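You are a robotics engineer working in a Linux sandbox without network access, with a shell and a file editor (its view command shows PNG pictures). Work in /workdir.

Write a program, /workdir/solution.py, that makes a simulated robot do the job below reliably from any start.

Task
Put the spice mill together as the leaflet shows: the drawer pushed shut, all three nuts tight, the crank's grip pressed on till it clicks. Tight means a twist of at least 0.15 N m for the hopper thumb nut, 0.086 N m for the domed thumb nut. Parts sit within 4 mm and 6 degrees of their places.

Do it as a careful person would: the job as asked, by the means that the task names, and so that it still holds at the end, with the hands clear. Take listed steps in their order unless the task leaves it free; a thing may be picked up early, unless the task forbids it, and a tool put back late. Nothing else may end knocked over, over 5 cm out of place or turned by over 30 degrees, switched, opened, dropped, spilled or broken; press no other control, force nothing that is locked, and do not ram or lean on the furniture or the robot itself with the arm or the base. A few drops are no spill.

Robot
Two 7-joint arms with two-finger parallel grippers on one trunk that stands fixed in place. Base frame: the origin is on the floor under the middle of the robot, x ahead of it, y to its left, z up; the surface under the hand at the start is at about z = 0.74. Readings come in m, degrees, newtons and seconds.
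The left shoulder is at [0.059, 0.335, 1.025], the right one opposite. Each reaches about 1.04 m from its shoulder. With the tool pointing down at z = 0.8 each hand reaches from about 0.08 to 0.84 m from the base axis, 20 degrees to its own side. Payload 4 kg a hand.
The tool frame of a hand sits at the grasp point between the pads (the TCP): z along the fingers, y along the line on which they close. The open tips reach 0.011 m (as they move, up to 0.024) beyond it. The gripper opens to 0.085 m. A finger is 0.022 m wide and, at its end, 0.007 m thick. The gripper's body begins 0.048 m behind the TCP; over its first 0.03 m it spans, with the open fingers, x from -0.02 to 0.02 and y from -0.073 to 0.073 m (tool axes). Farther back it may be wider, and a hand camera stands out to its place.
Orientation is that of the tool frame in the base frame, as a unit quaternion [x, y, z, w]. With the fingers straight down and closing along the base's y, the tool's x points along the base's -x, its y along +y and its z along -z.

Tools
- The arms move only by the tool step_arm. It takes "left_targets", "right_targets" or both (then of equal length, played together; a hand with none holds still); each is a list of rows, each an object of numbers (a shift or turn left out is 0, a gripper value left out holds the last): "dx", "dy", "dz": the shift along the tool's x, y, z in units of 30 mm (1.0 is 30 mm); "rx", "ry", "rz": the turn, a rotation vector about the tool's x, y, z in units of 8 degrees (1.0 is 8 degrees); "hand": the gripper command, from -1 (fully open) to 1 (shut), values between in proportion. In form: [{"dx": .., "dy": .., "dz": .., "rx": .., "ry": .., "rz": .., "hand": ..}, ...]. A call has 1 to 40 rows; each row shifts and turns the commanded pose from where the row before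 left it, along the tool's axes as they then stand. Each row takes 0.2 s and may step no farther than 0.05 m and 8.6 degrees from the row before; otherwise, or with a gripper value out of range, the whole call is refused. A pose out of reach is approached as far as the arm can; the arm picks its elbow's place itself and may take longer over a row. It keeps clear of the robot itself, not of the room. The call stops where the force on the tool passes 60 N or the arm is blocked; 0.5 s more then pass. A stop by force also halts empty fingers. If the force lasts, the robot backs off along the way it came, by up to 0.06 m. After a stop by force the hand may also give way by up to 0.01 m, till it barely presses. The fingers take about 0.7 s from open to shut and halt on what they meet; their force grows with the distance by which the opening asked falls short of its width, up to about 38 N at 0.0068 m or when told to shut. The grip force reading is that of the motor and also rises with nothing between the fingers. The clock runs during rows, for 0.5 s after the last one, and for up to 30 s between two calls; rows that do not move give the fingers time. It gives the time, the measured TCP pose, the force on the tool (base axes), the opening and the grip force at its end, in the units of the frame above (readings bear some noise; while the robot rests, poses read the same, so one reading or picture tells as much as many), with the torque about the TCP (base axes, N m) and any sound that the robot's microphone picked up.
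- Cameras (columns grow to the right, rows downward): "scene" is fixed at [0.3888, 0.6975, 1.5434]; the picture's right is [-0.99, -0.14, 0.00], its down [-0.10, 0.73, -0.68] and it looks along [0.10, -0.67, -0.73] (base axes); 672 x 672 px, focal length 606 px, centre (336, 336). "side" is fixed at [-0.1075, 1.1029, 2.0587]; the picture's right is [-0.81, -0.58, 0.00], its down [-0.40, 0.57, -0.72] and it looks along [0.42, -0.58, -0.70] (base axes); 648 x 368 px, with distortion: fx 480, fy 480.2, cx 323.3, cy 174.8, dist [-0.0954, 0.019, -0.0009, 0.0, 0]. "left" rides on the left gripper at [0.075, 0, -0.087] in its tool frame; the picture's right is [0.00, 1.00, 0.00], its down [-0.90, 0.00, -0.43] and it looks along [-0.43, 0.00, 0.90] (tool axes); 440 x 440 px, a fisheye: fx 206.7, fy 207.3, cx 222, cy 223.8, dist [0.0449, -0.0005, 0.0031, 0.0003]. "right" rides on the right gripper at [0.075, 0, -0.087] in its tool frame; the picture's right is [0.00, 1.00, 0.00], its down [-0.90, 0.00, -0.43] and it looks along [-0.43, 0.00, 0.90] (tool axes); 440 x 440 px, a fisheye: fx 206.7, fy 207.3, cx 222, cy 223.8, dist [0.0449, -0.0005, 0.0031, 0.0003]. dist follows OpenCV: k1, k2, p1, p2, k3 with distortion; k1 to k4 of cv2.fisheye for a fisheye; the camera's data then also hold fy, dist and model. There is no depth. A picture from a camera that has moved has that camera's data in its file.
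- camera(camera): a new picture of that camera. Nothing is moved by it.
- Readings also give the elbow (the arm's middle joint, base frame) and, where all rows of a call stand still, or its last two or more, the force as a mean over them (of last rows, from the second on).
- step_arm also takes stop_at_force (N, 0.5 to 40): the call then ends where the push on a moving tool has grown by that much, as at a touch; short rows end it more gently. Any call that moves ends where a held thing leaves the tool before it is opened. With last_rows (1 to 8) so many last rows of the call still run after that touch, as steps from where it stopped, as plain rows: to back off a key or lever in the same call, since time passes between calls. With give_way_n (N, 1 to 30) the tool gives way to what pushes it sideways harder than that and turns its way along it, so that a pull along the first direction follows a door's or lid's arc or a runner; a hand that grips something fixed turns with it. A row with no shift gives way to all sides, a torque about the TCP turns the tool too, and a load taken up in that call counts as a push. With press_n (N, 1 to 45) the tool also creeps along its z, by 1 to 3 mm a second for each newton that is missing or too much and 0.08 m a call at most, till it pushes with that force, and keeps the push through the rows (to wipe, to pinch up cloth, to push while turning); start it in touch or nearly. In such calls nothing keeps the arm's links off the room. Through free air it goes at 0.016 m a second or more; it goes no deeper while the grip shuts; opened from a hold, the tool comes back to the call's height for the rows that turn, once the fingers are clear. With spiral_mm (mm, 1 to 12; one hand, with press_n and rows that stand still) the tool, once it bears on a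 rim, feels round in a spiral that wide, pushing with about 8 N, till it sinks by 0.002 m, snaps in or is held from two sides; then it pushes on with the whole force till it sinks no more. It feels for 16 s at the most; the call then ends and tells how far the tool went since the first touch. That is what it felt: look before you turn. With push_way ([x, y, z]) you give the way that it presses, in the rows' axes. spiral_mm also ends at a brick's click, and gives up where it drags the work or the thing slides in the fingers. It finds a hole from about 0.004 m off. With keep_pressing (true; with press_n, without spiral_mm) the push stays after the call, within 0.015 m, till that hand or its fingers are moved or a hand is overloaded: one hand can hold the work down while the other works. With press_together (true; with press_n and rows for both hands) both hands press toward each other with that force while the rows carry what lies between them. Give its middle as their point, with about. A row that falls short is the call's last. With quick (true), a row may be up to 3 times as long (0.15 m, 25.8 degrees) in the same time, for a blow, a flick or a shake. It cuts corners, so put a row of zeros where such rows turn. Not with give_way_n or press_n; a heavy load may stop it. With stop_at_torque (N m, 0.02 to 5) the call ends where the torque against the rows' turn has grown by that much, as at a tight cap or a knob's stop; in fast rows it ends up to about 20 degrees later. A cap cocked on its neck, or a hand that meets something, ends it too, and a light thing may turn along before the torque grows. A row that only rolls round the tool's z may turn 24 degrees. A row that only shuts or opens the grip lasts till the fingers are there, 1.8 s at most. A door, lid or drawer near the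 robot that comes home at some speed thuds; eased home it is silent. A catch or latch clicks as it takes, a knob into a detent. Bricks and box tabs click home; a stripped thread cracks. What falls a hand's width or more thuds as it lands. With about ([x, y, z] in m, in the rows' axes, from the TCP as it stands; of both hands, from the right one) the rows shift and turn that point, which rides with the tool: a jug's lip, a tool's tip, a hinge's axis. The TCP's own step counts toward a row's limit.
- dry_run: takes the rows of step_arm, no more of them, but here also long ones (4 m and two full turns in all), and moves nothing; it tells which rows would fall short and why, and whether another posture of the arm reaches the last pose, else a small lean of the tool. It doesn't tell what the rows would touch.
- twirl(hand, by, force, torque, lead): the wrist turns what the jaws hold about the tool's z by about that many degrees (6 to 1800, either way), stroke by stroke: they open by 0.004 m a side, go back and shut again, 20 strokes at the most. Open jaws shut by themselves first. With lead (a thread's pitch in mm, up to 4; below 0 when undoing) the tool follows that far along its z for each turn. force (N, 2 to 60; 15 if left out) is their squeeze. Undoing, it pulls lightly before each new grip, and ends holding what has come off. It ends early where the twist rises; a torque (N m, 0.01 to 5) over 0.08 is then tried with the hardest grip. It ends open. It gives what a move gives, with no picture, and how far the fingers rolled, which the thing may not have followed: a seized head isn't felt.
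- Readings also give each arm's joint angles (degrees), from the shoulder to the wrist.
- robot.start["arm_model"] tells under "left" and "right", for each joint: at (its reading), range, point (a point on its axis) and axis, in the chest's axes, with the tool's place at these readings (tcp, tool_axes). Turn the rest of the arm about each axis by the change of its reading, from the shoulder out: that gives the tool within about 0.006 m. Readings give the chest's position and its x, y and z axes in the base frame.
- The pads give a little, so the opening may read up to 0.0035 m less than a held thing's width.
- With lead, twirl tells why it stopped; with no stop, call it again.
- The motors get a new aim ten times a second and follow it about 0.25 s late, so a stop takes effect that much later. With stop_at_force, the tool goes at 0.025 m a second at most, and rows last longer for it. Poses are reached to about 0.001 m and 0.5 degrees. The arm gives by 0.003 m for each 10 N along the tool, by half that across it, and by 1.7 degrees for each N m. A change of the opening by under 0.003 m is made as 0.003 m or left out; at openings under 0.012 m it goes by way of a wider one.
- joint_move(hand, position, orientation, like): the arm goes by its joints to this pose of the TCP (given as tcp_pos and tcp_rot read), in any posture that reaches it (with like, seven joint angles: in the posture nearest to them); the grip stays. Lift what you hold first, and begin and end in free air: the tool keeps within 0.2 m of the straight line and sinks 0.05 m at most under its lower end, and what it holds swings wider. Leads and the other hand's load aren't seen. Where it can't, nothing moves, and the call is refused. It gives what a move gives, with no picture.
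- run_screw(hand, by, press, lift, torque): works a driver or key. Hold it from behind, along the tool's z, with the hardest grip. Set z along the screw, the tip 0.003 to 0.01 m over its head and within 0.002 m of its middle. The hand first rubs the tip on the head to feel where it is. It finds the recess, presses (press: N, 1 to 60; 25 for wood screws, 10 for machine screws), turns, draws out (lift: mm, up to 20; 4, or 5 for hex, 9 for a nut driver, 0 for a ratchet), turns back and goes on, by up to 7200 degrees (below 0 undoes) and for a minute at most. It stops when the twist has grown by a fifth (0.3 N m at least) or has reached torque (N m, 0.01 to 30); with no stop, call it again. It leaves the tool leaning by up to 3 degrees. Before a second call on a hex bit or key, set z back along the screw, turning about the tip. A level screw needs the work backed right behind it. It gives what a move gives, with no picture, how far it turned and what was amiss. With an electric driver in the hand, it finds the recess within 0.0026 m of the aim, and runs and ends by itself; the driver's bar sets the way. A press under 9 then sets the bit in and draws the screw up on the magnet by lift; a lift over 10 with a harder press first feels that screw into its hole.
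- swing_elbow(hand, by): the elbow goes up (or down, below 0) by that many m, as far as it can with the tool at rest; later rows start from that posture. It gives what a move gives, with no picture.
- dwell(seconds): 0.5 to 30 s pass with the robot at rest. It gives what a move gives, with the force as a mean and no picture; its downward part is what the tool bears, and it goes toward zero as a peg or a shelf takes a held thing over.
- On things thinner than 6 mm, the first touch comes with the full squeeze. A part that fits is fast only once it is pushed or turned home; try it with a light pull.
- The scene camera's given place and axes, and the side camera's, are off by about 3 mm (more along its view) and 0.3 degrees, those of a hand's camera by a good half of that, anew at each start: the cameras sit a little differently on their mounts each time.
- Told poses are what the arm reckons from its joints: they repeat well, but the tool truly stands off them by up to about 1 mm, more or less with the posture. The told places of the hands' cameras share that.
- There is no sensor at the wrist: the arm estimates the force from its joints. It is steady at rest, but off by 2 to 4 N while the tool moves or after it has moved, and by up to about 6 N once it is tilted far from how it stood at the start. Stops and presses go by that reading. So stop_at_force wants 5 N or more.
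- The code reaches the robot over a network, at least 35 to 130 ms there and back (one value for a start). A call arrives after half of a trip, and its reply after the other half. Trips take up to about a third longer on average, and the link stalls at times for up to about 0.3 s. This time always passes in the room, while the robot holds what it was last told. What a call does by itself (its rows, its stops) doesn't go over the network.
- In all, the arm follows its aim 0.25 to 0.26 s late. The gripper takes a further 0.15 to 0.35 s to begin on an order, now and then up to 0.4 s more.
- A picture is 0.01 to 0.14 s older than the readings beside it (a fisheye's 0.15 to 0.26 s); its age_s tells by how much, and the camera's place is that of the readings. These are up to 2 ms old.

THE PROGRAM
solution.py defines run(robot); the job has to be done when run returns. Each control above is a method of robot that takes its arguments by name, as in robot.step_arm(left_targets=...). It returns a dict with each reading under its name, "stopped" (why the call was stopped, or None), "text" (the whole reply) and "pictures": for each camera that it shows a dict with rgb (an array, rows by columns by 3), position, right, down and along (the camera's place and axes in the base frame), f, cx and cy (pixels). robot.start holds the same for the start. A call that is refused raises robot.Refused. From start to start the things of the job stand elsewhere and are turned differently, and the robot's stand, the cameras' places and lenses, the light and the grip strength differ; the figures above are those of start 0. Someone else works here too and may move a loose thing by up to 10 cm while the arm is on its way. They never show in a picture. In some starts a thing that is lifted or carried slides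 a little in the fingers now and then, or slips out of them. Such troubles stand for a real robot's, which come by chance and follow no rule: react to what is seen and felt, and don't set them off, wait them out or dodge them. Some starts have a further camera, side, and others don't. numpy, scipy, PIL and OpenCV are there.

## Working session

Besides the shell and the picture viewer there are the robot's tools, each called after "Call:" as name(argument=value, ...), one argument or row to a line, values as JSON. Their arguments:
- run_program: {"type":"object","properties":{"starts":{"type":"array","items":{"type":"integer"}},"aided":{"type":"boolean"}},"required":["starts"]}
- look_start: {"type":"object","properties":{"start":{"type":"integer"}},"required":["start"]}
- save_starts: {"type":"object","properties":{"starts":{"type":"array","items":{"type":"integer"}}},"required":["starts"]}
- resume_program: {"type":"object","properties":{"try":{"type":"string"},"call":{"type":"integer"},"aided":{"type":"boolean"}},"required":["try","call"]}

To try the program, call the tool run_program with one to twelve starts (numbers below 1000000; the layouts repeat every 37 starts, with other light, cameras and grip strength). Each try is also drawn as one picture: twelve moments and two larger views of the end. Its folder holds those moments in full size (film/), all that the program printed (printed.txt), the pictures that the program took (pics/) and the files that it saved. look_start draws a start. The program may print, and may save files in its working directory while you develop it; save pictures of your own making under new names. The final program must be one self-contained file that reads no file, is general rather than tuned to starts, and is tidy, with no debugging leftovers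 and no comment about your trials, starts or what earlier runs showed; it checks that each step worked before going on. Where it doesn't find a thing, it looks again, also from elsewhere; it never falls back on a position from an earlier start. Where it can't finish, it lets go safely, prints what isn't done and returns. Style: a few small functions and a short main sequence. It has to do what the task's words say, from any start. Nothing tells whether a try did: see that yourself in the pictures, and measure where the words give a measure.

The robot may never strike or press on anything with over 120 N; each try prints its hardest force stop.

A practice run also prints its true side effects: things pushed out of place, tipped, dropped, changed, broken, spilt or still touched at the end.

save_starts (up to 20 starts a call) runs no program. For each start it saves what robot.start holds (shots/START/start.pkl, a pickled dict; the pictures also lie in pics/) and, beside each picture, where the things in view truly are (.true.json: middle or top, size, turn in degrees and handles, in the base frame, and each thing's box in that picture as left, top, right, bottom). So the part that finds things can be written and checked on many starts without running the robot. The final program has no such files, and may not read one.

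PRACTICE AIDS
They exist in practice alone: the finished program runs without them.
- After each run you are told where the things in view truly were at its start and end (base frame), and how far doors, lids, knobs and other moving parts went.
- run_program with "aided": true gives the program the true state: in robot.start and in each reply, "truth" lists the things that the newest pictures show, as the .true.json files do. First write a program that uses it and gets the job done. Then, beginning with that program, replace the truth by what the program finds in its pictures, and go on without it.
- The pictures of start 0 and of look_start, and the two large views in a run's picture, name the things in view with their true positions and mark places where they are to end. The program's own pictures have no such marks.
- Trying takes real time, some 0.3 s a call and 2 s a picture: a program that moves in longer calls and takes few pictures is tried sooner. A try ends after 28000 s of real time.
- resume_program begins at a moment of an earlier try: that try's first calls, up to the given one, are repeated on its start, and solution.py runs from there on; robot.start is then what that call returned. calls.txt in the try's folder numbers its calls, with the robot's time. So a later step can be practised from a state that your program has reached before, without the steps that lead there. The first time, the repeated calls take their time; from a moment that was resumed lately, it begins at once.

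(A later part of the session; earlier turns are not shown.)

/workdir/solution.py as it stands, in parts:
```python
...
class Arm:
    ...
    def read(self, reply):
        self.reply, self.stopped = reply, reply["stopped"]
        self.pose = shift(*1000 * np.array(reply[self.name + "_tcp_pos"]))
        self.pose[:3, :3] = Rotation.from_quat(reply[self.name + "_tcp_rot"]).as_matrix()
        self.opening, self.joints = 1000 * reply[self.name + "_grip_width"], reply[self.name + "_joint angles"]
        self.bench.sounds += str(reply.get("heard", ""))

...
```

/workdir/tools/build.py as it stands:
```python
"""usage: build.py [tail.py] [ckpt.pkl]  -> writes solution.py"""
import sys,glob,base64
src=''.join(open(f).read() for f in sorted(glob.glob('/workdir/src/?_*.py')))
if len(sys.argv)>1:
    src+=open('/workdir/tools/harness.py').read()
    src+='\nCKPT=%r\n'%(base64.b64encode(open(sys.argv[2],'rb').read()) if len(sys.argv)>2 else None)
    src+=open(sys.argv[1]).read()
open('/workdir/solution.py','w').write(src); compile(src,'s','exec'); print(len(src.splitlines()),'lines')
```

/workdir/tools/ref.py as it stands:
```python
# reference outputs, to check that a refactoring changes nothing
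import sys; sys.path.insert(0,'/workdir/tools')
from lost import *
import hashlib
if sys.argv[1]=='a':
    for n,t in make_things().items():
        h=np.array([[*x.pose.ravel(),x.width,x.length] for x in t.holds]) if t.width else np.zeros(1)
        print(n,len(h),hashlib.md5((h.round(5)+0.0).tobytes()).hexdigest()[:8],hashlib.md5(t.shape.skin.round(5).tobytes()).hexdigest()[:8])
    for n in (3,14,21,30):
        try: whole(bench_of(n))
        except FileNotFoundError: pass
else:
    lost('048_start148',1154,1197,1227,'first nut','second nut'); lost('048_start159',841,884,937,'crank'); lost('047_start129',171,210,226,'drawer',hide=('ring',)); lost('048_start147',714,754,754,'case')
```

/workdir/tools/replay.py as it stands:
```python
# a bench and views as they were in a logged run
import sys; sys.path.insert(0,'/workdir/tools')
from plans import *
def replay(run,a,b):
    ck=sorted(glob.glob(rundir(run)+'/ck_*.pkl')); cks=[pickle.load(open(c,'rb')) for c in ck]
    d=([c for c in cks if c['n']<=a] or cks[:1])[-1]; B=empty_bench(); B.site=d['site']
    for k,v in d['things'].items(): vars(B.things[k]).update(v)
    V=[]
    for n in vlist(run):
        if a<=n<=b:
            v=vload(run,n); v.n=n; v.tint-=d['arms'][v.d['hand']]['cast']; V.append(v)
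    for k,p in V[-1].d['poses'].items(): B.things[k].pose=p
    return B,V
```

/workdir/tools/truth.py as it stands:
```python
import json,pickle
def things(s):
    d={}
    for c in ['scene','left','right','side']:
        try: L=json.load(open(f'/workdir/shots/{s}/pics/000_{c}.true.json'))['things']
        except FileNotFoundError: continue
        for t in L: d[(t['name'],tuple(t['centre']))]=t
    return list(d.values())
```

```bash
cd /workdir; cat src/i_steps.py; cat tools/harness.py
```

```text
# ---------------------------------------------------------------- the steps of the leaflet

FRONT, SHUT = np.array([0, -58.5, 30]), shift(0, -6, FLOOR)
HOPPER_NUT_TWIST, DOMED_NUT_TWIST = 0.15, 0.086


def find_parts(bench):
    for _ in range(3):
        survey(bench)
        if all(part.pose is not None for part in bench.parts):
            break


def view_front(bench, pose, spots, sideways):
    """A view of the side of the case that is its front if it has this pose; None if no hand gets there."""
    eyes = [FRONT + (x, -out, up) for out, up in spots for x in sideways]
    return peek(bench, apply(pose, [FRONT + (x, -5, -5) for x in range(-54, 55, 9)]), apply(pose, eyes))


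def openness(view, pose):
    """How much darker the middle of the front is than the ends of the walls beside it."""
    def shade(xs):
        points = apply(pose, [(x, FRONT[1], z) for x in xs for z in range(14, 36, 2)])
        return np.log(np.median(view.image[view.index(view.project(points))][:, 0]) + 5)
    return max(shade(side * np.arange(50, 57)) - shade(side * np.arange(38, 45)) for side in (-1, 1))


def find_front(bench):
    case, signs = bench.case, []
    for spin in (0, 180):
        view = view_front(bench, case.pose @ turn(Z, spin), ((130, 125), (110, 150), (160, 165), (80, 150), (110, 200)),
                          (0, 40, -40, 80, -80))
        signs.append(openness(view, case.pose @ turn(Z, spin)) if view and confirm(bench, case, [view]) else None)
    if signs == [None, None]:
        raise Trouble("the sides of the case could not be seen")
    bench.put(case, case.pose @ turn(Z, 180 * np.argmax([0.3 if sign is None else sign for sign in signs])))


def place_case(bench):
    """Sees to it that the case stands in reach, with room before its open side."""
    if bench.site is None or np.linalg.norm(apply(bench.case.pose - bench.site, FRONT)) > 20:
        find_front(bench)
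    for _ in range(10):
        bench.site, blockers = plan_site(bench)
        if blockers:
            set_aside(bench, blockers[0])
        elif bench.site is bench.case.pose:
            return
        else:
            arm, hold, pose, goal = plan_mounting(bench, bench.case, [bench.site])
            pick(arm, bench.case, hold, pose)
            put_down(arm, goal)
    raise Trouble("no room could be made before the case")


def drawer_at(arm, y, x=0.0, z=0.0):
    """The pose of the hand that holds the drawer in line with the case, at y in its frame."""
    return arm.bench.case.pose @ shift(x, y, FLOOR + 2.2 + z) @ inv(arm.in_hand)


def start_drawer(arm):
    """Brings the drawer's back into the opening. On a miss the case gives way: far at a plate, little at a wall."""
    case, x, heights = arm.bench.case, 0.0, [0, -1.8, 1.8, -3.6, 3.6]
    arm.go(drawer_at(arm, -135), 8)
    for _ in range(8):
        for _ in range(2):
            sight(arm, case)
            arm.settle(drawer_at(arm, -127, x, heights[0]))
        before, free = case.pose, arm.line(drawer_at(arm, -108, x, heights[0]), 3, stop_at_force=6)
        sight(arm, case)
        if free and (inv(case.pose) @ arm.load)[1, 3] > -110:
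            return
        if (inv(before) @ arm.load)[1, 3] < -116 or (inv(before) @ case.pose)[1, 3] > 7:
            heights = np.roll(heights, -1)
        else:
            x -= 0.9 * np.sign((inv(before) @ case.pose)[1, 0])
        arm.line(drawer_at(arm, -132), 5)
    raise Trouble("the drawer did not go into the case")


def insert_drawer(bench):
    case, drawer = bench.case, bench.things["drawer"]
    place_case(bench)
    arm, _ = fetch(bench, drawer)
    start_drawer(arm)
    for y in (-85, -52):
        arm.line(drawer_at(arm, y), 4, stop_at_force=8)
        sight(arm, case)
    drawer.seat = inv(case.pose) @ arm.load
    arm.release()
    arm.rise(60, 10)
    bench.site = None


def drawer_out(bench):
    """Looks how far the drawer stands out of the case."""
    case, drawer = bench.case, bench.things["drawer"]
    view = view_front(bench, case.pose, ((110, 150), (70, 160), (30, 190)), (100, -100, 140, -140, 50, -50))
    if view is None or not confirm(bench, case, [view]):
        raise Trouble("the front of the case could not be seen")
    hiders, poses = bench.hiders(drawer, case.pose), [case.pose @ shift(y=-out) @ SHUT for out in range(80)]
    out = np.argmax([support(drawer.shape, pose, [view], hiders)[0] + knob_sign(bench, drawer, pose, [view])
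                     for pose in poses])
    drawer.pose, drawer.seat = poses[out], shift(y=-out) @ SHUT
    return out


def shut_drawer(bench):
    """Pushes the knob with the edge of the shut fingers till the drawer is seen to be home."""
    for _ in range(4):
        out = drawer_out(bench)
        if out < 2:
            return
        arm, home = plan_push(bench, out)
        if arm is None:
            break
        outward = -bench.case.pose[:3, 1]
        take_turn(arm, 0)
        arm.go(shift(*(out + 12) * outward) @ home, 10)
        arm.line(shift(*-3 * outward) @ home, 4, stop_at_force=8)
        arm.line(shift(*25 * outward) @ home, 10)
        bench.things["drawer"].seat = SHUT
        bench.put(bench.case, bench.case.pose)
    raise Trouble("the drawer is not shut")


def handiest(bench, part):
    """The arm that best gets at a mounted part from above, and the pose (one that looks the same) that suits it."""
    ways = {arm: easiest(arm, part, part.alike(part.pose), part.holds[0]) for arm in bench.arms}
    arm = min(ways, key=lambda arm: ways[arm][0] + (arm.aim is arm.home))
    return arm, ways[arm][1]


def turn_nut(arm, nut, angle, torque):
    """Screws the nut on till the twist rises to torque, and centres the open hand on it; tells whether it rose."""
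    rolled, risen = arm.twirl(angle, torque)
    nut.turned += rolled
    nut.seat = shift(z=-min(THREAD, nut.turned / 360)) @ nut.seats[0]
    nut.pose = at_height(nut.pose, (arm.bench.case.pose @ nut.seat)[2, 3])
    arm.settle(shift(*(nut.pose @ nut.holds[0].pose)[:3, 3]) @ turn(Z, lean_and_yaw(arm.pose)[3]) @ DOWN)
    return risen


def run_down(arm, nut):
    """Starts a nut on its thread under a light push, and turns it till it bears."""
    _, nut.pose = easiest(arm, nut, nut.alike(nut.pose), nut.holds[0])
    come_down(arm, nut, nut.holds[0])
    arm.set_fingers(nut.width - 3)
    arm.follow([arm.aim @ turn(Z, 6 * k) for k in range(6)], press_n=4)
    if not any(turn_nut(arm, nut, 580, 0.12) and nut.turned > 300 * THREAD for _ in range(8)):
        raise Trouble(f"the {nut.name} did not go down its thread")


def tighten(arm, nut, needed):
    """Twists a nut well over what is needed, as far as the grip holds, and checks that it turns no more."""
    turn_nut(arm, nut, 45, needed + 0.05)
    for margin in (0.025, 0.025, 0.01, 0.01):
        before = nut.turned
        if turn_nut(arm, nut, 25, needed + margin) and nut.turned < before + 10:
            arm.rise(50, 10)
            return
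    raise Trouble(f"the {nut.name} did not get tight")


def fit_nut(bench, nut):
    mount(bench, nut)
    arm, _ = handiest(bench, nut)
    run_down(arm, nut)
    tighten(arm, nut, HOPPER_NUT_TWIST)


def pinch(bench, yaw, up=0):
    """The pose of a hand on the spindle's square, or so far above it, turned by yaw from the case."""
    foot = shift(*bench.things["spindle"].seat[:3, 3])
    return bench.case.pose @ foot @ turn(Z, yaw) @ shift(z=64 + tip_reach(7) + up) @ DOWN


def plan_pinch(bench, seat):
    """The arm and the yaw for pinching the spindle's square so that it suits the crank's seat."""
    plans = [(abs(joints[6]) + 50 * (arm.aim is arm.home), arm, yaw)
             for arm in bench.arms for yaw in heading(seat[:3, 0]) + np.arange(0, 360, 90)
             if (joints := arm.solve(pinch(bench, yaw, 30))) is not None]
    if not plans:
        raise Trouble("no hand reaches the spindle")
    return min(plans, key=first)[1:]


def square_spindle(bench, seat):
    """Pinches the spindle's square and turns it to suit the crank's seat; learns just where the spindle stands."""
    case, spindle, (arm, yaw) = bench.case, bench.things["spindle"], plan_pinch(bench, seat)
    take_turn(arm, 18)
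    arm.go(pinch(bench, yaw, 25))
    reseat(bench, spindle, sight(arm, case))
    arm.line(pinch(bench, yaw), 5, stop_at_force=6)
    for spin in (0, 45, 22, -22):
        arm.line(pinch(bench, yaw + spin))
        arm.set_fingers(0)
        arm.follow([arm.aim] * 3)
        if arm.opening < 7.9:
            break
        arm.set_fingers(18)
    arm.line(pinch(bench, yaw))
    arm.set_fingers(18)
    arm.rise(25)
    spindle.seat = shift(*spindle.seat[:3, 3]) @ turn(Z, yaw)
    reseat(bench, spindle, sight(arm, case))


def fit_crank(bench):
    crank, (cost, seat) = bench.things["crank"], plan_crank(bench)
    if cost == np.inf:
        raise Trouble("no hand could steady the crank")
    if crank.seat is None and crank.pose is not None:
        square_spindle(bench, seat)
    crank.seats = [shift(*bench.things["spindle"].seat[:2, 3]) @ seat]
    mount(bench, crank)


def read_crank(bench):
    """Looks where the crank points."""
    case, crank = bench.case, bench.things["crank"]
    eyes = [(x, y, z) for z in (165, 200) for x, y in ((60, 70), (60, -70), (130, 0), (-20, 0))]
    view = peek(bench, apply(crank.pose, grid(range(0, 100, 12), (-10, 10))), apply(crank.pose, eyes))
    if view is None or not confirm(bench, case, [view]):
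        raise Trouble("the crank could not be seen")
    crank.pose = max(all_round(crank.pose, 3), key=lambda pose: support(crank.shape, pose, [view])[0])
    reseat(bench, crank, [view])


def centre_square(arm, nut):
    """Eases the nut, which takes the spindle to the middle of its play in the crank, and turns it home under a push."""
    arm.roll((60 - arm.side * arm.joints[6]) / 12, 12)
    arm.settle(arm.aim)
    arm.set_fingers(0)
    arm.roll(-10, 12)
    arm.follow([arm.aim @ turn(Z, max(0, angle)) for angle in range(-50, 91, 10)], press_n=10)
    arm.settle(arm.pose)
    arm.set_fingers(nut.width + 10)


def steady_crank(bench):
    """Takes the crank's end between the fingers of one hand; gives that arm."""
    read_crank(bench)
    _, arm, tool = plan_steadying(bench, bench.things["crank"].pose)
    if arm is None:
        raise Trouble("no hand reaches the crank's end")
    take_turn(arm, 40)
    arm.go(tool @ shift(z=-35))
    if not arm.line(tool, 6, stop_at_force=7):
        raise Trouble("the fingers met the crank")
    arm.set_fingers(22)
    return arm


def fit_dome(bench):
    """Screws the domed nut on while the other hand keeps the crank, and with it the spindle, from turning."""
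    dome = bench.things["domed nut"]
    dome.seats = all_round(shift(*bench.things["spindle"].seat[:2, 3], DOME_SEAT + THREAD))
    mount(bench, dome)
    arm = steady_crank(bench)
    arm.busy = True
    try:
        run_down(arm.partner, dome)
        centre_square(arm.partner, dome)
        tighten(arm.partner, dome, DOMED_NUT_TWIST)
    finally:
        arm.busy = False
    arm.partner.park()
    arm.set_fingers(40)
    arm.withdraw()


def press_grip(bench, grip):
    """Presses on the grip with the shut fingers till it snaps, then lifts the crank's end by as much as it gave."""
    hold, (arm, pose) = grip.holds[0], handiest(bench, grip)
    on_top = shift(z=35 - grip.tips + tip_reach(0) - tip_reach(hold.width)) @ pose @ hold.pose
    take_turn(arm, 0)
    arm.go(shift(z=10) @ on_top, 5)
    arm.rise(-20, 2, stop_at_force=5)
    for force in range(12, 40, 6):
        if "snap" not in bench.sounds:
            arm.follow([arm.aim] * 8, press_n=force)
    sag = np.clip(on_top[2, 3] - arm.pose[2, 3], 0, 6)
    arm.rise(18, 6)
    arm.set_fingers(hold.width + SPARE_OPENING)
    arm.settle(shift(z=25) @ pose @ hold.pose)
    arm.rise(-25 - sag, 5, stop_at_force=7)
    arm.set_fingers(0)
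    arm.rise(sag, 1, stop_at_force=8)
    arm.set_fingers(hold.width + SPARE_OPENING)
    arm.rise(50, 10)


def fit_grip(bench):
    crank, grip = bench.things["crank"], bench.things["grip"]
    read_crank(bench)
    grip.seats = all_round(crank.seat @ shift(CRANK_PIN, 0, 7))
    if grip.seat is not None:
        grip.seat, grip.pose = grip.seats[0], bench.case.pose @ grip.seats[0]
    bench.sounds = ""
    mount(bench, grip)
    press_grip(bench, grip)
    if "snap" not in bench.sounds:
        raise Trouble("the grip did not click")


def on(name, action):
    return lambda bench: action(bench, bench.things[name])


STEPS = {
    "find the parts": find_parts,
    "stand the case in reach": place_case,
    "slide the drawer in": insert_drawer,
    "push the drawer shut": shut_drawer,
    "set the grinding ring in": on("ring", mount),
    "set the spindle in": on("spindle", mount),
    "set the hopper on": on("hopper", mount),
    "tighten the first hopper nut": on("first nut", fit_nut),
    "tighten the second hopper nut": on("second nut", fit_nut),
    "set the crank on": fit_crank,
    "tighten the domed nut": fit_dome,
    "press the grip on": fit_grip,
    "see that the drawer is still shut": shut_drawer,
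}


def stand_clear(bench):
    for arm in bench.arms:
        arm.park()


def succeeds(robot, bench, *actions):
    try:
        for action in actions:
            action(bench)
    except (Trouble, robot.Refused) as trouble:
        print("Trouble:", trouble)
        return False
    return True


def carry_out(robot, bench, step):
    """Does a step; after a trouble it frees the hands, looks the table over anew and tries again."""
    return succeeds(robot, bench, step) or any(succeeds(robot, bench, let_go, survey, step) for _ in range(9))


def run(robot):
    bench, left = Bench(robot), list(STEPS)
    while left and carry_out(robot, bench, STEPS[left[0]]):
        left.pop(0)
    if not any(succeeds(robot, bench, let_go, stand_clear) for _ in range(3)):
        left.append("take the hands clear")
    print("Not done: " + "; ".join(left) if left else "The spice mill is put together.")


# ================================================================ practice harness
import sys, pickle, base64, time, traceback
np.set_printoptions(precision=1, suppress=True, linewidth=200)
NAMES = {'case': 'mill case', 'drawer': 'mill drawer', 'ring': 'grinding ring', 'spindle': 'mill spindle', 'hopper': 'hopper',
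         'crank': 'mill crank', 'first nut': 'hopper thumb nut', 'second nut': 'hopper thumb nut', 'domed nut': 'domed thumb nut',
         'grip': 'crank grip', 'board': 'grey work board', 'leaflet': 'leaflet'}
class Proxy:
    def __init__(s, robot):
        s._r, s.n, s.start, s.Refused, s.t = robot, 0, dict(robot.start), robot.Refused, 0
        s.truth = robot.start.get('truth'); s.calls = open('calllog.txt', 'w', buffering=1)
    def __getattr__(s, k):
        f = getattr(s._r, k)
        def call(**kw):
            s.n += 1
            try: r = f(**kw)
            except s.Refused as e:
                s.calls.write(f'{s.n} {k} REFUSED {e}\n'); raise
            s.t = r.get('time', s.t); s.last = r
            if r.get('truth'): s.truth = r['truth']
            h = kw.get('hand') or kw.get('camera') or ('left' if 'left_targets' in kw else 'right')
            o = {a: (len(b) if isinstance(b, list) and a.endswith('targets') else b) for a, b in kw.items() if a not in ('position', 'orientation', 'like')}
            if k == 'dry_run': s.calls.write(f'{s.n} dry {r["text"][:200]!r}\n')
            elif h + '_tcp_pos' in r:
                s.calls.write(f'{s.n} {s.t} {k} {o} p={np.array(r[h+"_tcp_pos"])*1000} w={r[h+"_grip_width"]*1000:.1f} G={r[h+"_gripper_force"]} F={r[h+"_ft_force"]} T={r[h+"_wrist_torque"]} j={np.round(r[h+"_joint angles"]).astype(int)} {r["stopped"] or ""} {[(a, r[a]) for a in r if not a.startswith(("left_", "right_", "chest", "text", "pictures", "truth", "time", "stopped", "left j", "right j"))] or ""}\n')
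            return r
        return call
_look = Arm.look
VIEWS = []
def look(self):
    v = _look(self); p = self.robot.last['pictures'][self.name]; v.n = self.robot.n
    ok, jpg = cv2.imencode('.png', p['rgb'])
    pickle.dump(dict(pic={k: x for k, x in p.items() if k != 'rgb'}, png=jpg, tool=v.tool, mount=self.mount, opening=self.opening, hand=self.name,
                     poses={k: t.pose for k, t in self.bench.things.items()}, held=self.held and self.held.name, in_hand=self.in_hand, truth=self.robot.last.get('truth')),
                open(f'v{v.n:04d}.pkl', 'wb'))
    return v
Arm.look = look
def P(pose):
    return 'None' if pose is None else f'{pose[:3,3]} yaw {heading(pose[:3,0]):.1f} tilt {tilt_of(pose):.1f}' + (f' to {heading(pose[:3,2]):.0f}' if tilt_of(pose) > 0.3 else '')
def say(*a): print(f'[{ROBOT.n} {ROBOT.t:.0f}s]', *a, flush=True)
def ckpt(bench, tag, left):
    d = dict(n=ROBOT.n, start={k: ROBOT.start[k] for k in ('arm_model', 'chest axes', 'chest position')}, left=left, site=bench.site,
             things={k: {a: b for a, b in vars(t).items() if a in ('pose', 'seat', 'seats', 'turned')} for k, t in bench.things.items()},
             arms={a.name: dict(aim=None if a.aim is a.home else a.aim, mount=a.mount, cast=a.cast, held=a.held and a.held.name, in_hand=a.in_hand, hold=a.hold and vars(a.hold)) for a in bench.arms})
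    pickle.dump(d, open(f'ck_{tag}.pkl', 'wb')); say('checkpoint', tag)
def truth_list():
    return [t for t in ROBOT.truth or [] if abs(t['centre'][1]) < 0.5]
def true_of(t, pose=None):
    c = apply(t.pose if pose is None else pose, t.shape.middle); m = [x for x in truth_list() if x['name'] == NAMES[t.name]]
    return min(m, key=lambda x: np.linalg.norm(np.array(x['centre']) * 1000 - c)) if m else None
def err(t):
    x = t.pose is not None and true_of(t)
    if not x: return ''
    return f"err {apply(t.pose, t.shape.middle) - np.array(x['centre']) * 1000} tilt {x['tilt']}" + (f" dyaw {wrap(heading(t.pose[:3, 0]) - x['yaw'], t.period):.1f}" if t.period else f" yaw {x['yaw']}")
def wrapped(name):
    def deco(g):
        f = globals()[name]; globals()[name] = lambda *a, **k: g(f, *a, **k)
    return deco
LAST = {}
@wrapped('best_fit')
def _(f, *a):
    r = f(*a); LAST['score'] = r[0]; return r
@wrapped('confirm')
def _(f, bench, thing, views, *a):
    old = thing.pose; r = f(bench, thing, views, *a)
    say('confirm', thing.name, '%.2f' % LAST['score'], 'moved', thing.pose[:3, 3] - old[:3, 3], '%.1f' % np.linalg.norm(rotvec(thing.pose @ inv(old))), err(thing), '' if r else 'FAILED'); return r
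@wrapped('search')
def _(f, bench, thing, spots, views):
    r = f(bench, thing, spots, views)
    say('search', thing.name, P(thing.pose), '%.2f' % LAST['adopt'], err(thing), [p[:3, 3] for p in r] or ''); return r
@wrapped('adopt')
def _(f, bench, thing, score, pose, views):
    f(bench, thing, score, pose, views); LAST['adopt'] = score
@wrapped('look_closer')
def _(f, bench, thing, poses, views):
    f(bench, thing, poses, views); say('closer', thing.name, P(thing.pose), '%.2f' % LAST['adopt'], err(thing))
@wrapped('find_sheet')
def _(f, thing, guesses, views, *a):
    f(thing, guesses, views, *a); say('sheet', thing.name, P(thing.pose), '%.2f' % support(thing.shape, thing.pose, views)[0])
@wrapped('refit')
def _(f, arm, view, **k):
    old, t = arm.in_hand, arm.held; f(arm, view, **k)
    say('in hand', t.name, arm.in_hand[:3, 3] - old[:3, 3], rotvec(arm.in_hand @ inv(old)), 'support %.2f %d' % support(t.shape, view.tool @ arm.in_hand, [view]), 'w %.1f' % arm.opening, err(t))
@wrapped('reseat')
def _(f, bench, part, views):
    f(bench, part, views); say('reseat', part.name, P(part.seat), 'support %.2f %d' % support(part.shape, part.pose, views, bench.hiders(part, part.pose)), err(part))
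@wrapped('openness')
def _(f, *a):
    r = f(*a); say('openness %.2f' % r); return r
@wrapped('drawer_out')
def _(f, bench):
    r = f(bench); say('drawer out', r, err(bench.things['drawer'])); return r
@wrapped('leave')
def _(f, arm, seat):
    t, b = arm.held, arm.bench; say('leave', t.name, 'at', P(inv(b.case.pose @ seat) @ arm.load)); f(arm, seat)
    say('left', t.name, 'credit %.2f' % LAST['score'], err(t))
@wrapped('sink')
def _(f, arm, seat, feel):
    r = f(arm, seat, feel); say('sink', arm.held.name, '%.1f' % r); return r
@wrapped('read_crank')
def _(f, bench):
    f(bench); y = {t['name']: t for t in truth_list()}
    if 'mill spindle' in y and 'mill crank' in y: say('OFFSET %.0f' % wrap(y['mill spindle']['yaw'] - y['mill crank']['yaw'], 90), 'tilts', y['mill spindle']['tilt'], y['mill crank']['tilt'])
@wrapped('tighten')
def _(f, arm, nut, *a, **k):
    f(arm, nut, *a, **k); say('TIGHT', nut.name, round(nut.turned))
@wrapped('sight')
def _(f, *a):
    r = f(*a); LAST['view'] = r[-1]; return r
@wrapped('plan_site')
def _(f, bench):
    t0 = time.process_time(); r = f(bench); say('plan_site', 'stay' if r[0] is bench.case.pose else P(r[0]), [t.name for t in r[1]], '%.0fs' % (time.process_time() - t0)); return r
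@wrapped('plan_move')
def _(f, bench, thing):
    t0 = time.process_time(); r = f(bench, thing)
    if r is None: say('plan_move', thing.name, 'NONE', '%.0fs' % (time.process_time() - t0)); return r
    a, h, p, g = r; w = h.width; h = h.pose
    say('plan_move', thing.name, a.name, 'from', P(p), 'to', P(g), 'leans %.0f %.0f w %.0f' % (180 - tilt_of(p @ h), 180 - tilt_of(g @ h), w), '%.0fs' % (time.process_time() - t0)); return r
@wrapped('pick')
def _(f, arm, thing, hold, pose):
    say('pick', thing.name, arm.name, P(pose)); f(arm, thing, hold, pose)
def traced(step):
    def call(*a):
        try: return step(*a)
        except (Trouble, ROBOT.Refused) as e:
            say('TROUBLE', e, [f.name for f in traceback.extract_tb(e.__traceback__) if f.name not in ('_', '<lambda>', 'call')]); raise
    return call
let_go, survey, stand_clear = traced(let_go), traced(survey), traced(stand_clear)
def begin(robot):
    global ROBOT
    sys.stdout = open('log.txt', 'w', buffering=1)
    ROBOT = Proxy(robot)
    d = CKPT and pickle.loads(base64.b64decode(CKPT))
    if d: ROBOT.start.update(d['start']); ROBOT.n = d['n']
    bench = Bench(ROBOT); left = list(STEPS)
    if d:
        left, bench.site = d['left'], d['site']
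        for k, v in d['things'].items(): vars(bench.things[k]).update(v)
        for a in bench.arms:
            vars(a).update(d['arms'][a.name]); a.held = a.held and bench.things[a.held]; a.hold = a.hold and Hold(**a.hold)
            if a.aim is None: a.aim = a.home
    return bench, left
def steps(bench, left, until=None):
    while left and left[0] != until:
        say('STEP', left[0])
        if not carry_out(ROBOT, bench, traced(STEPS[left[0]])): say('GAVE UP', left[0]); return False
        left.pop(0); ckpt(bench, '%02d' % (len(STEPS) - len(left)), left)
    return True
def run(robot):
    bench, left = begin(robot)
    try: main(bench, left)
    except Exception: say('CRASH'); traceback.print_exc(file=sys.stdout)
    say('END')
```

```bash
cd /workdir; pgrep -af ref.py; wc -l /tmp/ref_a /tmp/ref_b; cat tools/lost.py | head -60; cat tools/dev.py | head -30
```

```text
  40 /tmp/ref_a
  12 /tmp/ref_b
  52 total
# search for lost things in logged views: run, first view, last view of the tour, last close view, names
import sys; sys.path.insert(0,'/workdir/tools')
from replay import *
from sv import NAMES
def truth_of(V,name,pose):
    c=[t for v in V for t in v.d['truth'] or [] if t['name']==NAMES[name]]
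    if not c: return '?'
    T=make_things.cache if hasattr(make_things,'cache') else None
    if pose is not None: c.sort(key=lambda t: np.linalg.norm(np.array(t['centre'])*1000-pose[:3,3]))
    t=c[0]; return f"true {np.array(t['centre'])*1000} tilt {t.get('tilt')} yaw {t.get('yaw')}"
def lost(run,a,b,c,*names,hide=()):
    B,V=replay(run,a,c); T=[v for v in V if v.n<=b]
    for n in names+hide: B.things[n].pose=None; B.things[n].seat=None; B.things[n].fallen=True
    G=look_closer.__globals__; G['peek_round']=lambda bench,thing,spot:[v for v in V if v.n>b and np.linalg.norm(v.eye-spot)<260]
    doubts={}
    for n in names:
        t=B.things[n]; c0=time.process_time(); doubts[t]=search(B,t,likely_spots(B,t,T),T)
        print(run,n,'search',P(t.pose),len(doubts[t]),'%.0fs'%(time.process_time()-c0))
    for t,poses in doubts.items():
        c0=time.process_time()
        if poses: look_closer(B,t,poses,T)
        if t.pose is not None: print('   closer',t.name,P(t.pose),'mid',apply(t.pose,t.shape.middle),'%.2f'%credit(B,t,t.pose,nearest_views(B,t,apply(t.pose,t.core),V)),truth_of(V,t.name,t.pose),'%.0fs'%(time.process_time()-c0),flush=True)
        else: print('   NOT FOUND',t.name,truth_of(V,t.name,None),flush=True)
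    t=B.things[names[0]]
    if t.pose is not None and t.period and t is not B.case:
        for k in range(3):
            try: move(B,t)
            except Trouble as e: print('  ',e); break
            B.put(t,B.settled(t,t.pose))
            if tilt_of(t.pose)<1: break
    return B,V
if __name__=='__main__':
    for a in sys.argv[1:]: eval(f'lost({a})')
import sys,pickle,glob,os,time,json
sys.path.insert(0,'/workdir/tools')
from mont import mont
from truth import things
DBG=[]
for f in sorted(glob.glob('/workdir/src/?_*.py')): exec(compile(open(f).read(),f,'exec'))
np.set_printoptions(precision=2,suppress=True,linewidth=200)
def rundir(run): return run if run.startswith('/') else sorted(glob.glob(f'/workdir/runs/*{run}'))[-1]
def vload(run,n,mount=None):
    d=pickle.load(open(n if isinstance(n,str) else f'{rundir(run)}/v{n:04d}.pkl','rb')); p=dict(d['pic'],rgb=cv2.imdecode(d['png'],1))
    v=View(p,d['tool']@(d['mount'] if mount is None else mount),d['tool'],d['opening']); v.raw=p['rgb']; v.d=d; return v
def vlist(run): return [int(os.path.basename(f)[1:5]) for f in sorted(glob.glob(rundir(run)+'/v0*.pkl')+glob.glob(rundir(run)+'/v1*.pkl'))]
def overlay(v,items,half=None,size=480,gamma=0.7,centre=None,label=None):
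    pts=[v.project(apply(p,v.edges(s,p,[(s2,p2) for s2,p2 in items if p2 is not p])[:,0])) for s,p in items]
    a=np.vstack(pts+[np.zeros((0,2))]); c=((a.min(0)+a.max(0))/2 if len(a) else np.array([220,220])) if centre is None else np.array(centre)
    half=half or ((a.max(0)-a.min(0)).max()/2+6 if len(a) else 220); z=size/2/half
    M=np.array([[-z,0,size/2+z*c[0]],[0,-z,size/2+z*c[1]]])
    im=cv2.warpAffine((255*(v.raw[:,:,::-1]/255.)**gamma).astype(np.uint8),M,(size,size),flags=cv2.INTER_CUBIC)
    for u in a@M[:,:2].T+M[:,2]: cv2.circle(im,(int(round(u[0]*8)),int(round(u[1]*8))),7,(0,0,255),-1,cv2.LINE_AA,3)
    if label is not None: cv2.putText(im,str(label),(4,16),0,0.5,(0,255,255),1)
    return im
def save(I,cols=3,out='/tmp/a.png'): mont(I,out=out,z=1,cols=cols,flip=False)
def rect(v,T,ur,vr,z=5,grid=10,gamma=0.6):
    a=np.arange(ur[0],ur[1],1/z); b=np.arange(vr[1],vr[0],-1/z)
    uv=v.project(apply(T,np.stack(np.broadcast_arrays(a[None],b[:,None],0),-1))).astype(np.float32)
    im=cv2.remap(v.raw[:,:,::-1].copy(),uv[...,0],uv[...,1],cv2.INTER_CUBIC)
    im=(255*(im/255.)**gamma).astype(np.uint8); g=im.copy()
    for x in np.arange(np.ceil(ur[0]/grid),ur[1]/grid):
        i=int(round((x*grid-ur[0])*z)); cv2.line(g,(i,0),(i,len(b)),(255,255,0),1); cv2.putText(im,str(int(x*grid)),(i-8,10),0,0.35,(0,0,255),1)
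    for x in np.arange(np.ceil(vr[0]/grid),vr[1]/grid):
```

```bash
cd /workdir; export OMP_NUM_THREADS=1; (timeout 400 python3 tools/ref.py b > /tmp/new_b 2>&1 &) ; sleep 45; pgrep -af ref.py; cat /tmp/ref_a | cut -c1-200
```

```text
16735 timeout 400 python3 tools/ref.py b
board 1 7dea362b 6a509183
leaflet 1 7dea362b 15f03527
case 36 3df22f9f 9f24773d
drawer 336 99712fcf cb3684d1
hopper 94 09a6f0ab 2effdc2f
grip 220 c85f2a83 8b887e73
domed nut 232 a8d05f3d 0d38b0ef
crank 110 9c91ed71 aa518917
ring 236 741f3478 40119837
spindle 174 ce4049a2 997bfa4e
first nut 232 ab11f23b c4bea2cc
second nut 232 ab11f23b c4bea2cc
  move crank l tilt 0->0 lean 0/0 w22 l12 to [ 478. -245.] 2s
  carry case to [549.01 -13.21 752.  ] yaw -76.0 tilt 0.0 l12 7s
  front 42 l [ 100. -110.  150.] push ('l', 20)
  front 0 l [ 100. -110.  150.] push ('l', 20)
  move ring l tilt 18->0 lean 6/20 w42 l10 to [499. 147.] 3s
  move hopper r tilt 0->0 lean 15/15 w22 l12 to [499. 147.] 1s
  move second nut r tilt 0->0 lean 10/10 w22 l12 to [513. 132.] 4s
  crank yaw 135 base 59 -0.21
  move grip r tilt 82->0 lean 35/50 w27 l11 to [484. 119.] 6s
  front 10 l [ 100. -110.  150.] push ('l', 20)
  front 42 l [ 100. -110.  150.] push ('l', 20)
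  front 0 l [ 100. -110.  150.] push ('l', 20)
  move spindle l tilt 99->98 lean 2/2 w10 l12 to [592.  40.] 2s
  move spindle r tilt 98->0 lean 48/50 w10 l12 to [596.  33.] 1s
  crank yaw 135 base -56 -0.15
  move domed nut r tilt 90->0 lean 42/50 w24 l5 to [ 466. -102.] 1s
  move grip r tilt 81->80 lean 17/10 w36 l7 to [600.   4.] 1s
  move grip r tilt 80->0 lean 30/50 w27 l11 to [598.   5.] 1s
  front 10 l [ 100. -110.  150.] push ('l', 20)
  move domed nut r tilt 0->0 lean 0/0 w24 l12 to [544. -43.] 5s
  move crank r tilt 0->0 lean 0/0 w22 l12 to [488. -40.] 2s
  carry case to [493.73 148.2  752.  ] yaw -93.0 tilt 0.0 l12 7s
  front 42 l [ 100. -110.  150.] push ('r', 20)
  front 0 l [ 100. -110.  150.] push ('l', 20)
  crank yaw 45 base -48 -0.05
  move grip r tilt 79->0 lean 39/40 w27 l11 to [431. -51.] 2s
  front 10 l [ 100. -110.  150.] push ('l', 20)
  move domed nut l tilt 0->0 lean 0/0 w24 l12 to [394. -23.] 8s
  carry case to [527.47  24.85 752.  ] yaw -107.0 tilt 0.0 l12 15s
  front 42 l [ 100. -110.  150.] push ('l', 20)
  front 0 l [ 100. -110.  150.] push ('l', 20)
  crank yaw 45 base -62 -0.23
  move grip r tilt 79->0 lean 41/40 w27 l10 to [ 316. -230.] 1s
  front 10 l [ 100. -110.  150.] push ('l', 20)
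```

```bash
cd /workdir; export OMP_NUM_THREADS=1; timeout 500 python3 tools/ref.py a > /tmp/new_a 2>&1; f(){ sed -E 's/ [0-9]+s$//' $1; }; diff <(f /tmp/ref_a) <(f /tmp/new_a) && echo same a; diff <(f /tmp/ref_b) <(f /tmp/new_b) && echo same b; python3 -m pyflakes solution.py 2>&1 | head
```

```text
same a
same b
python3.13: No module named pyflakes
```

```bash
cd /workdir; python3 tools/build.py; cat > /tmp/names.py <<'E'
import ast,builtins,symtable,re,collections
s=open('/workdir/solution.py').read()
top=symtable.symtable(s,'s','exec'); G={x.get_name() for x in top.get_symbols() if x.is_assigned() or x.is_imported() or x.is_namespace()}
def walk(t):
    for x in t.get_symbols():
        if x.is_global() and x.is_referenced() and x.get_name() not in G and not hasattr(builtins,x.get_name()): print('UNDEFINED',t.get_name(),x.get_name())
        if t.get_type()=='function' and x.is_local() and not x.is_referenced() and x.get_name() not in('_','.0','self'):
            if not any(x.get_name() in [y.get_name() for y in c.get_symbols()] for c in allkids(t)): print('unused local',t.get_name(),x.get_name())
    for c in t.get_children(): walk(c)
def allkids(t):
    for c in t.get_children():
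        yield c; yield from allkids(c)
walk(top)
w=collections.Counter(re.findall(r'\w+',s))
T=ast.parse(s)
for n in G|{f.name for c in T.body if isinstance(c,ast.ClassDef) for f in c.body if isinstance(f,ast.FunctionDef)}:
    if w[n]<2: print('unused',n)
attrs={n.attr for n in ast.walk(T) if isinstance(n,ast.Attribute) and isinstance(n.value,ast.Name) and n.value.id in('arm','bench','self','thing','view','hold')}
defd={n.attr for n in ast.walk(T) if isinstance(n,ast.Attribute) and isinstance(n.ctx,ast.Store)}|{f.name for c in T.body if isinstance(c,ast.ClassDef) for f in c.body if isinstance(f,ast.FunctionDef)}|{f.target.id for c in T.body if isinstance(c,ast.ClassDef) for f in c.body if isinstance(f,ast.AnnAssign)}
print('attrs?',attrs-defd)
E
python3 /tmp/names.py; ./b full; python3 -c "
import ast;ast.parse(open('solution.py').read());exec(open('solution.py').read());print('ok')"; rm -rf /tmp/src_051; cp -r src /tmp/src_051; cat exp/full.py
```

```text
2003 lines
unused local grid ys
unused local inside points
unused local __init__ spacing
unused local outline eye
unused local all_round pose
unused local both_ways frame
unused local both_ways height
unused local both_ways lean
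unused local both_ways bite
unused local both_ways width
unused local both_ways length
unused local ridges down
unused local ridges right
unused local fit shape
unused local fit others
unused local roll step
unused local __init__ robot
unused local standing without
unused local riders thing
unused local skyline without
unused local hiders pose
unused local colour_cast points
unused local ways_to_lie hinge
unused local ways_to_lie angle
unused local nearest_views points
unused local nearest_views hiders
unused local credit body
unused local knob_sign bench
unused local knob_sign drawer
unused local knob_sign points
unused local grasps tool
unused local holds_to_leave floor
unused local holds_to_leave tool
unused local resting_place hold
unused local resting_place rest
unused local reachable_sites marks
unused local tour_board aside
unused local peek rank
unused local peek_round bench
unused local peek_round thing
unused local peek_round points
unused local peek_round side
unused local refit slack
unused local view_front sideways
unused local drawer_out hiders
unused local handiest part
unused local plan_pinch seat
unused local plan_pinch joints
unused run
attrs? set()
2161 lines
ok
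def main(bench, left):
    steps(bench, left); any(succeeds(ROBOT, bench, let_go, stand_clear) for _ in range(3)); say('LEFT', left)
```

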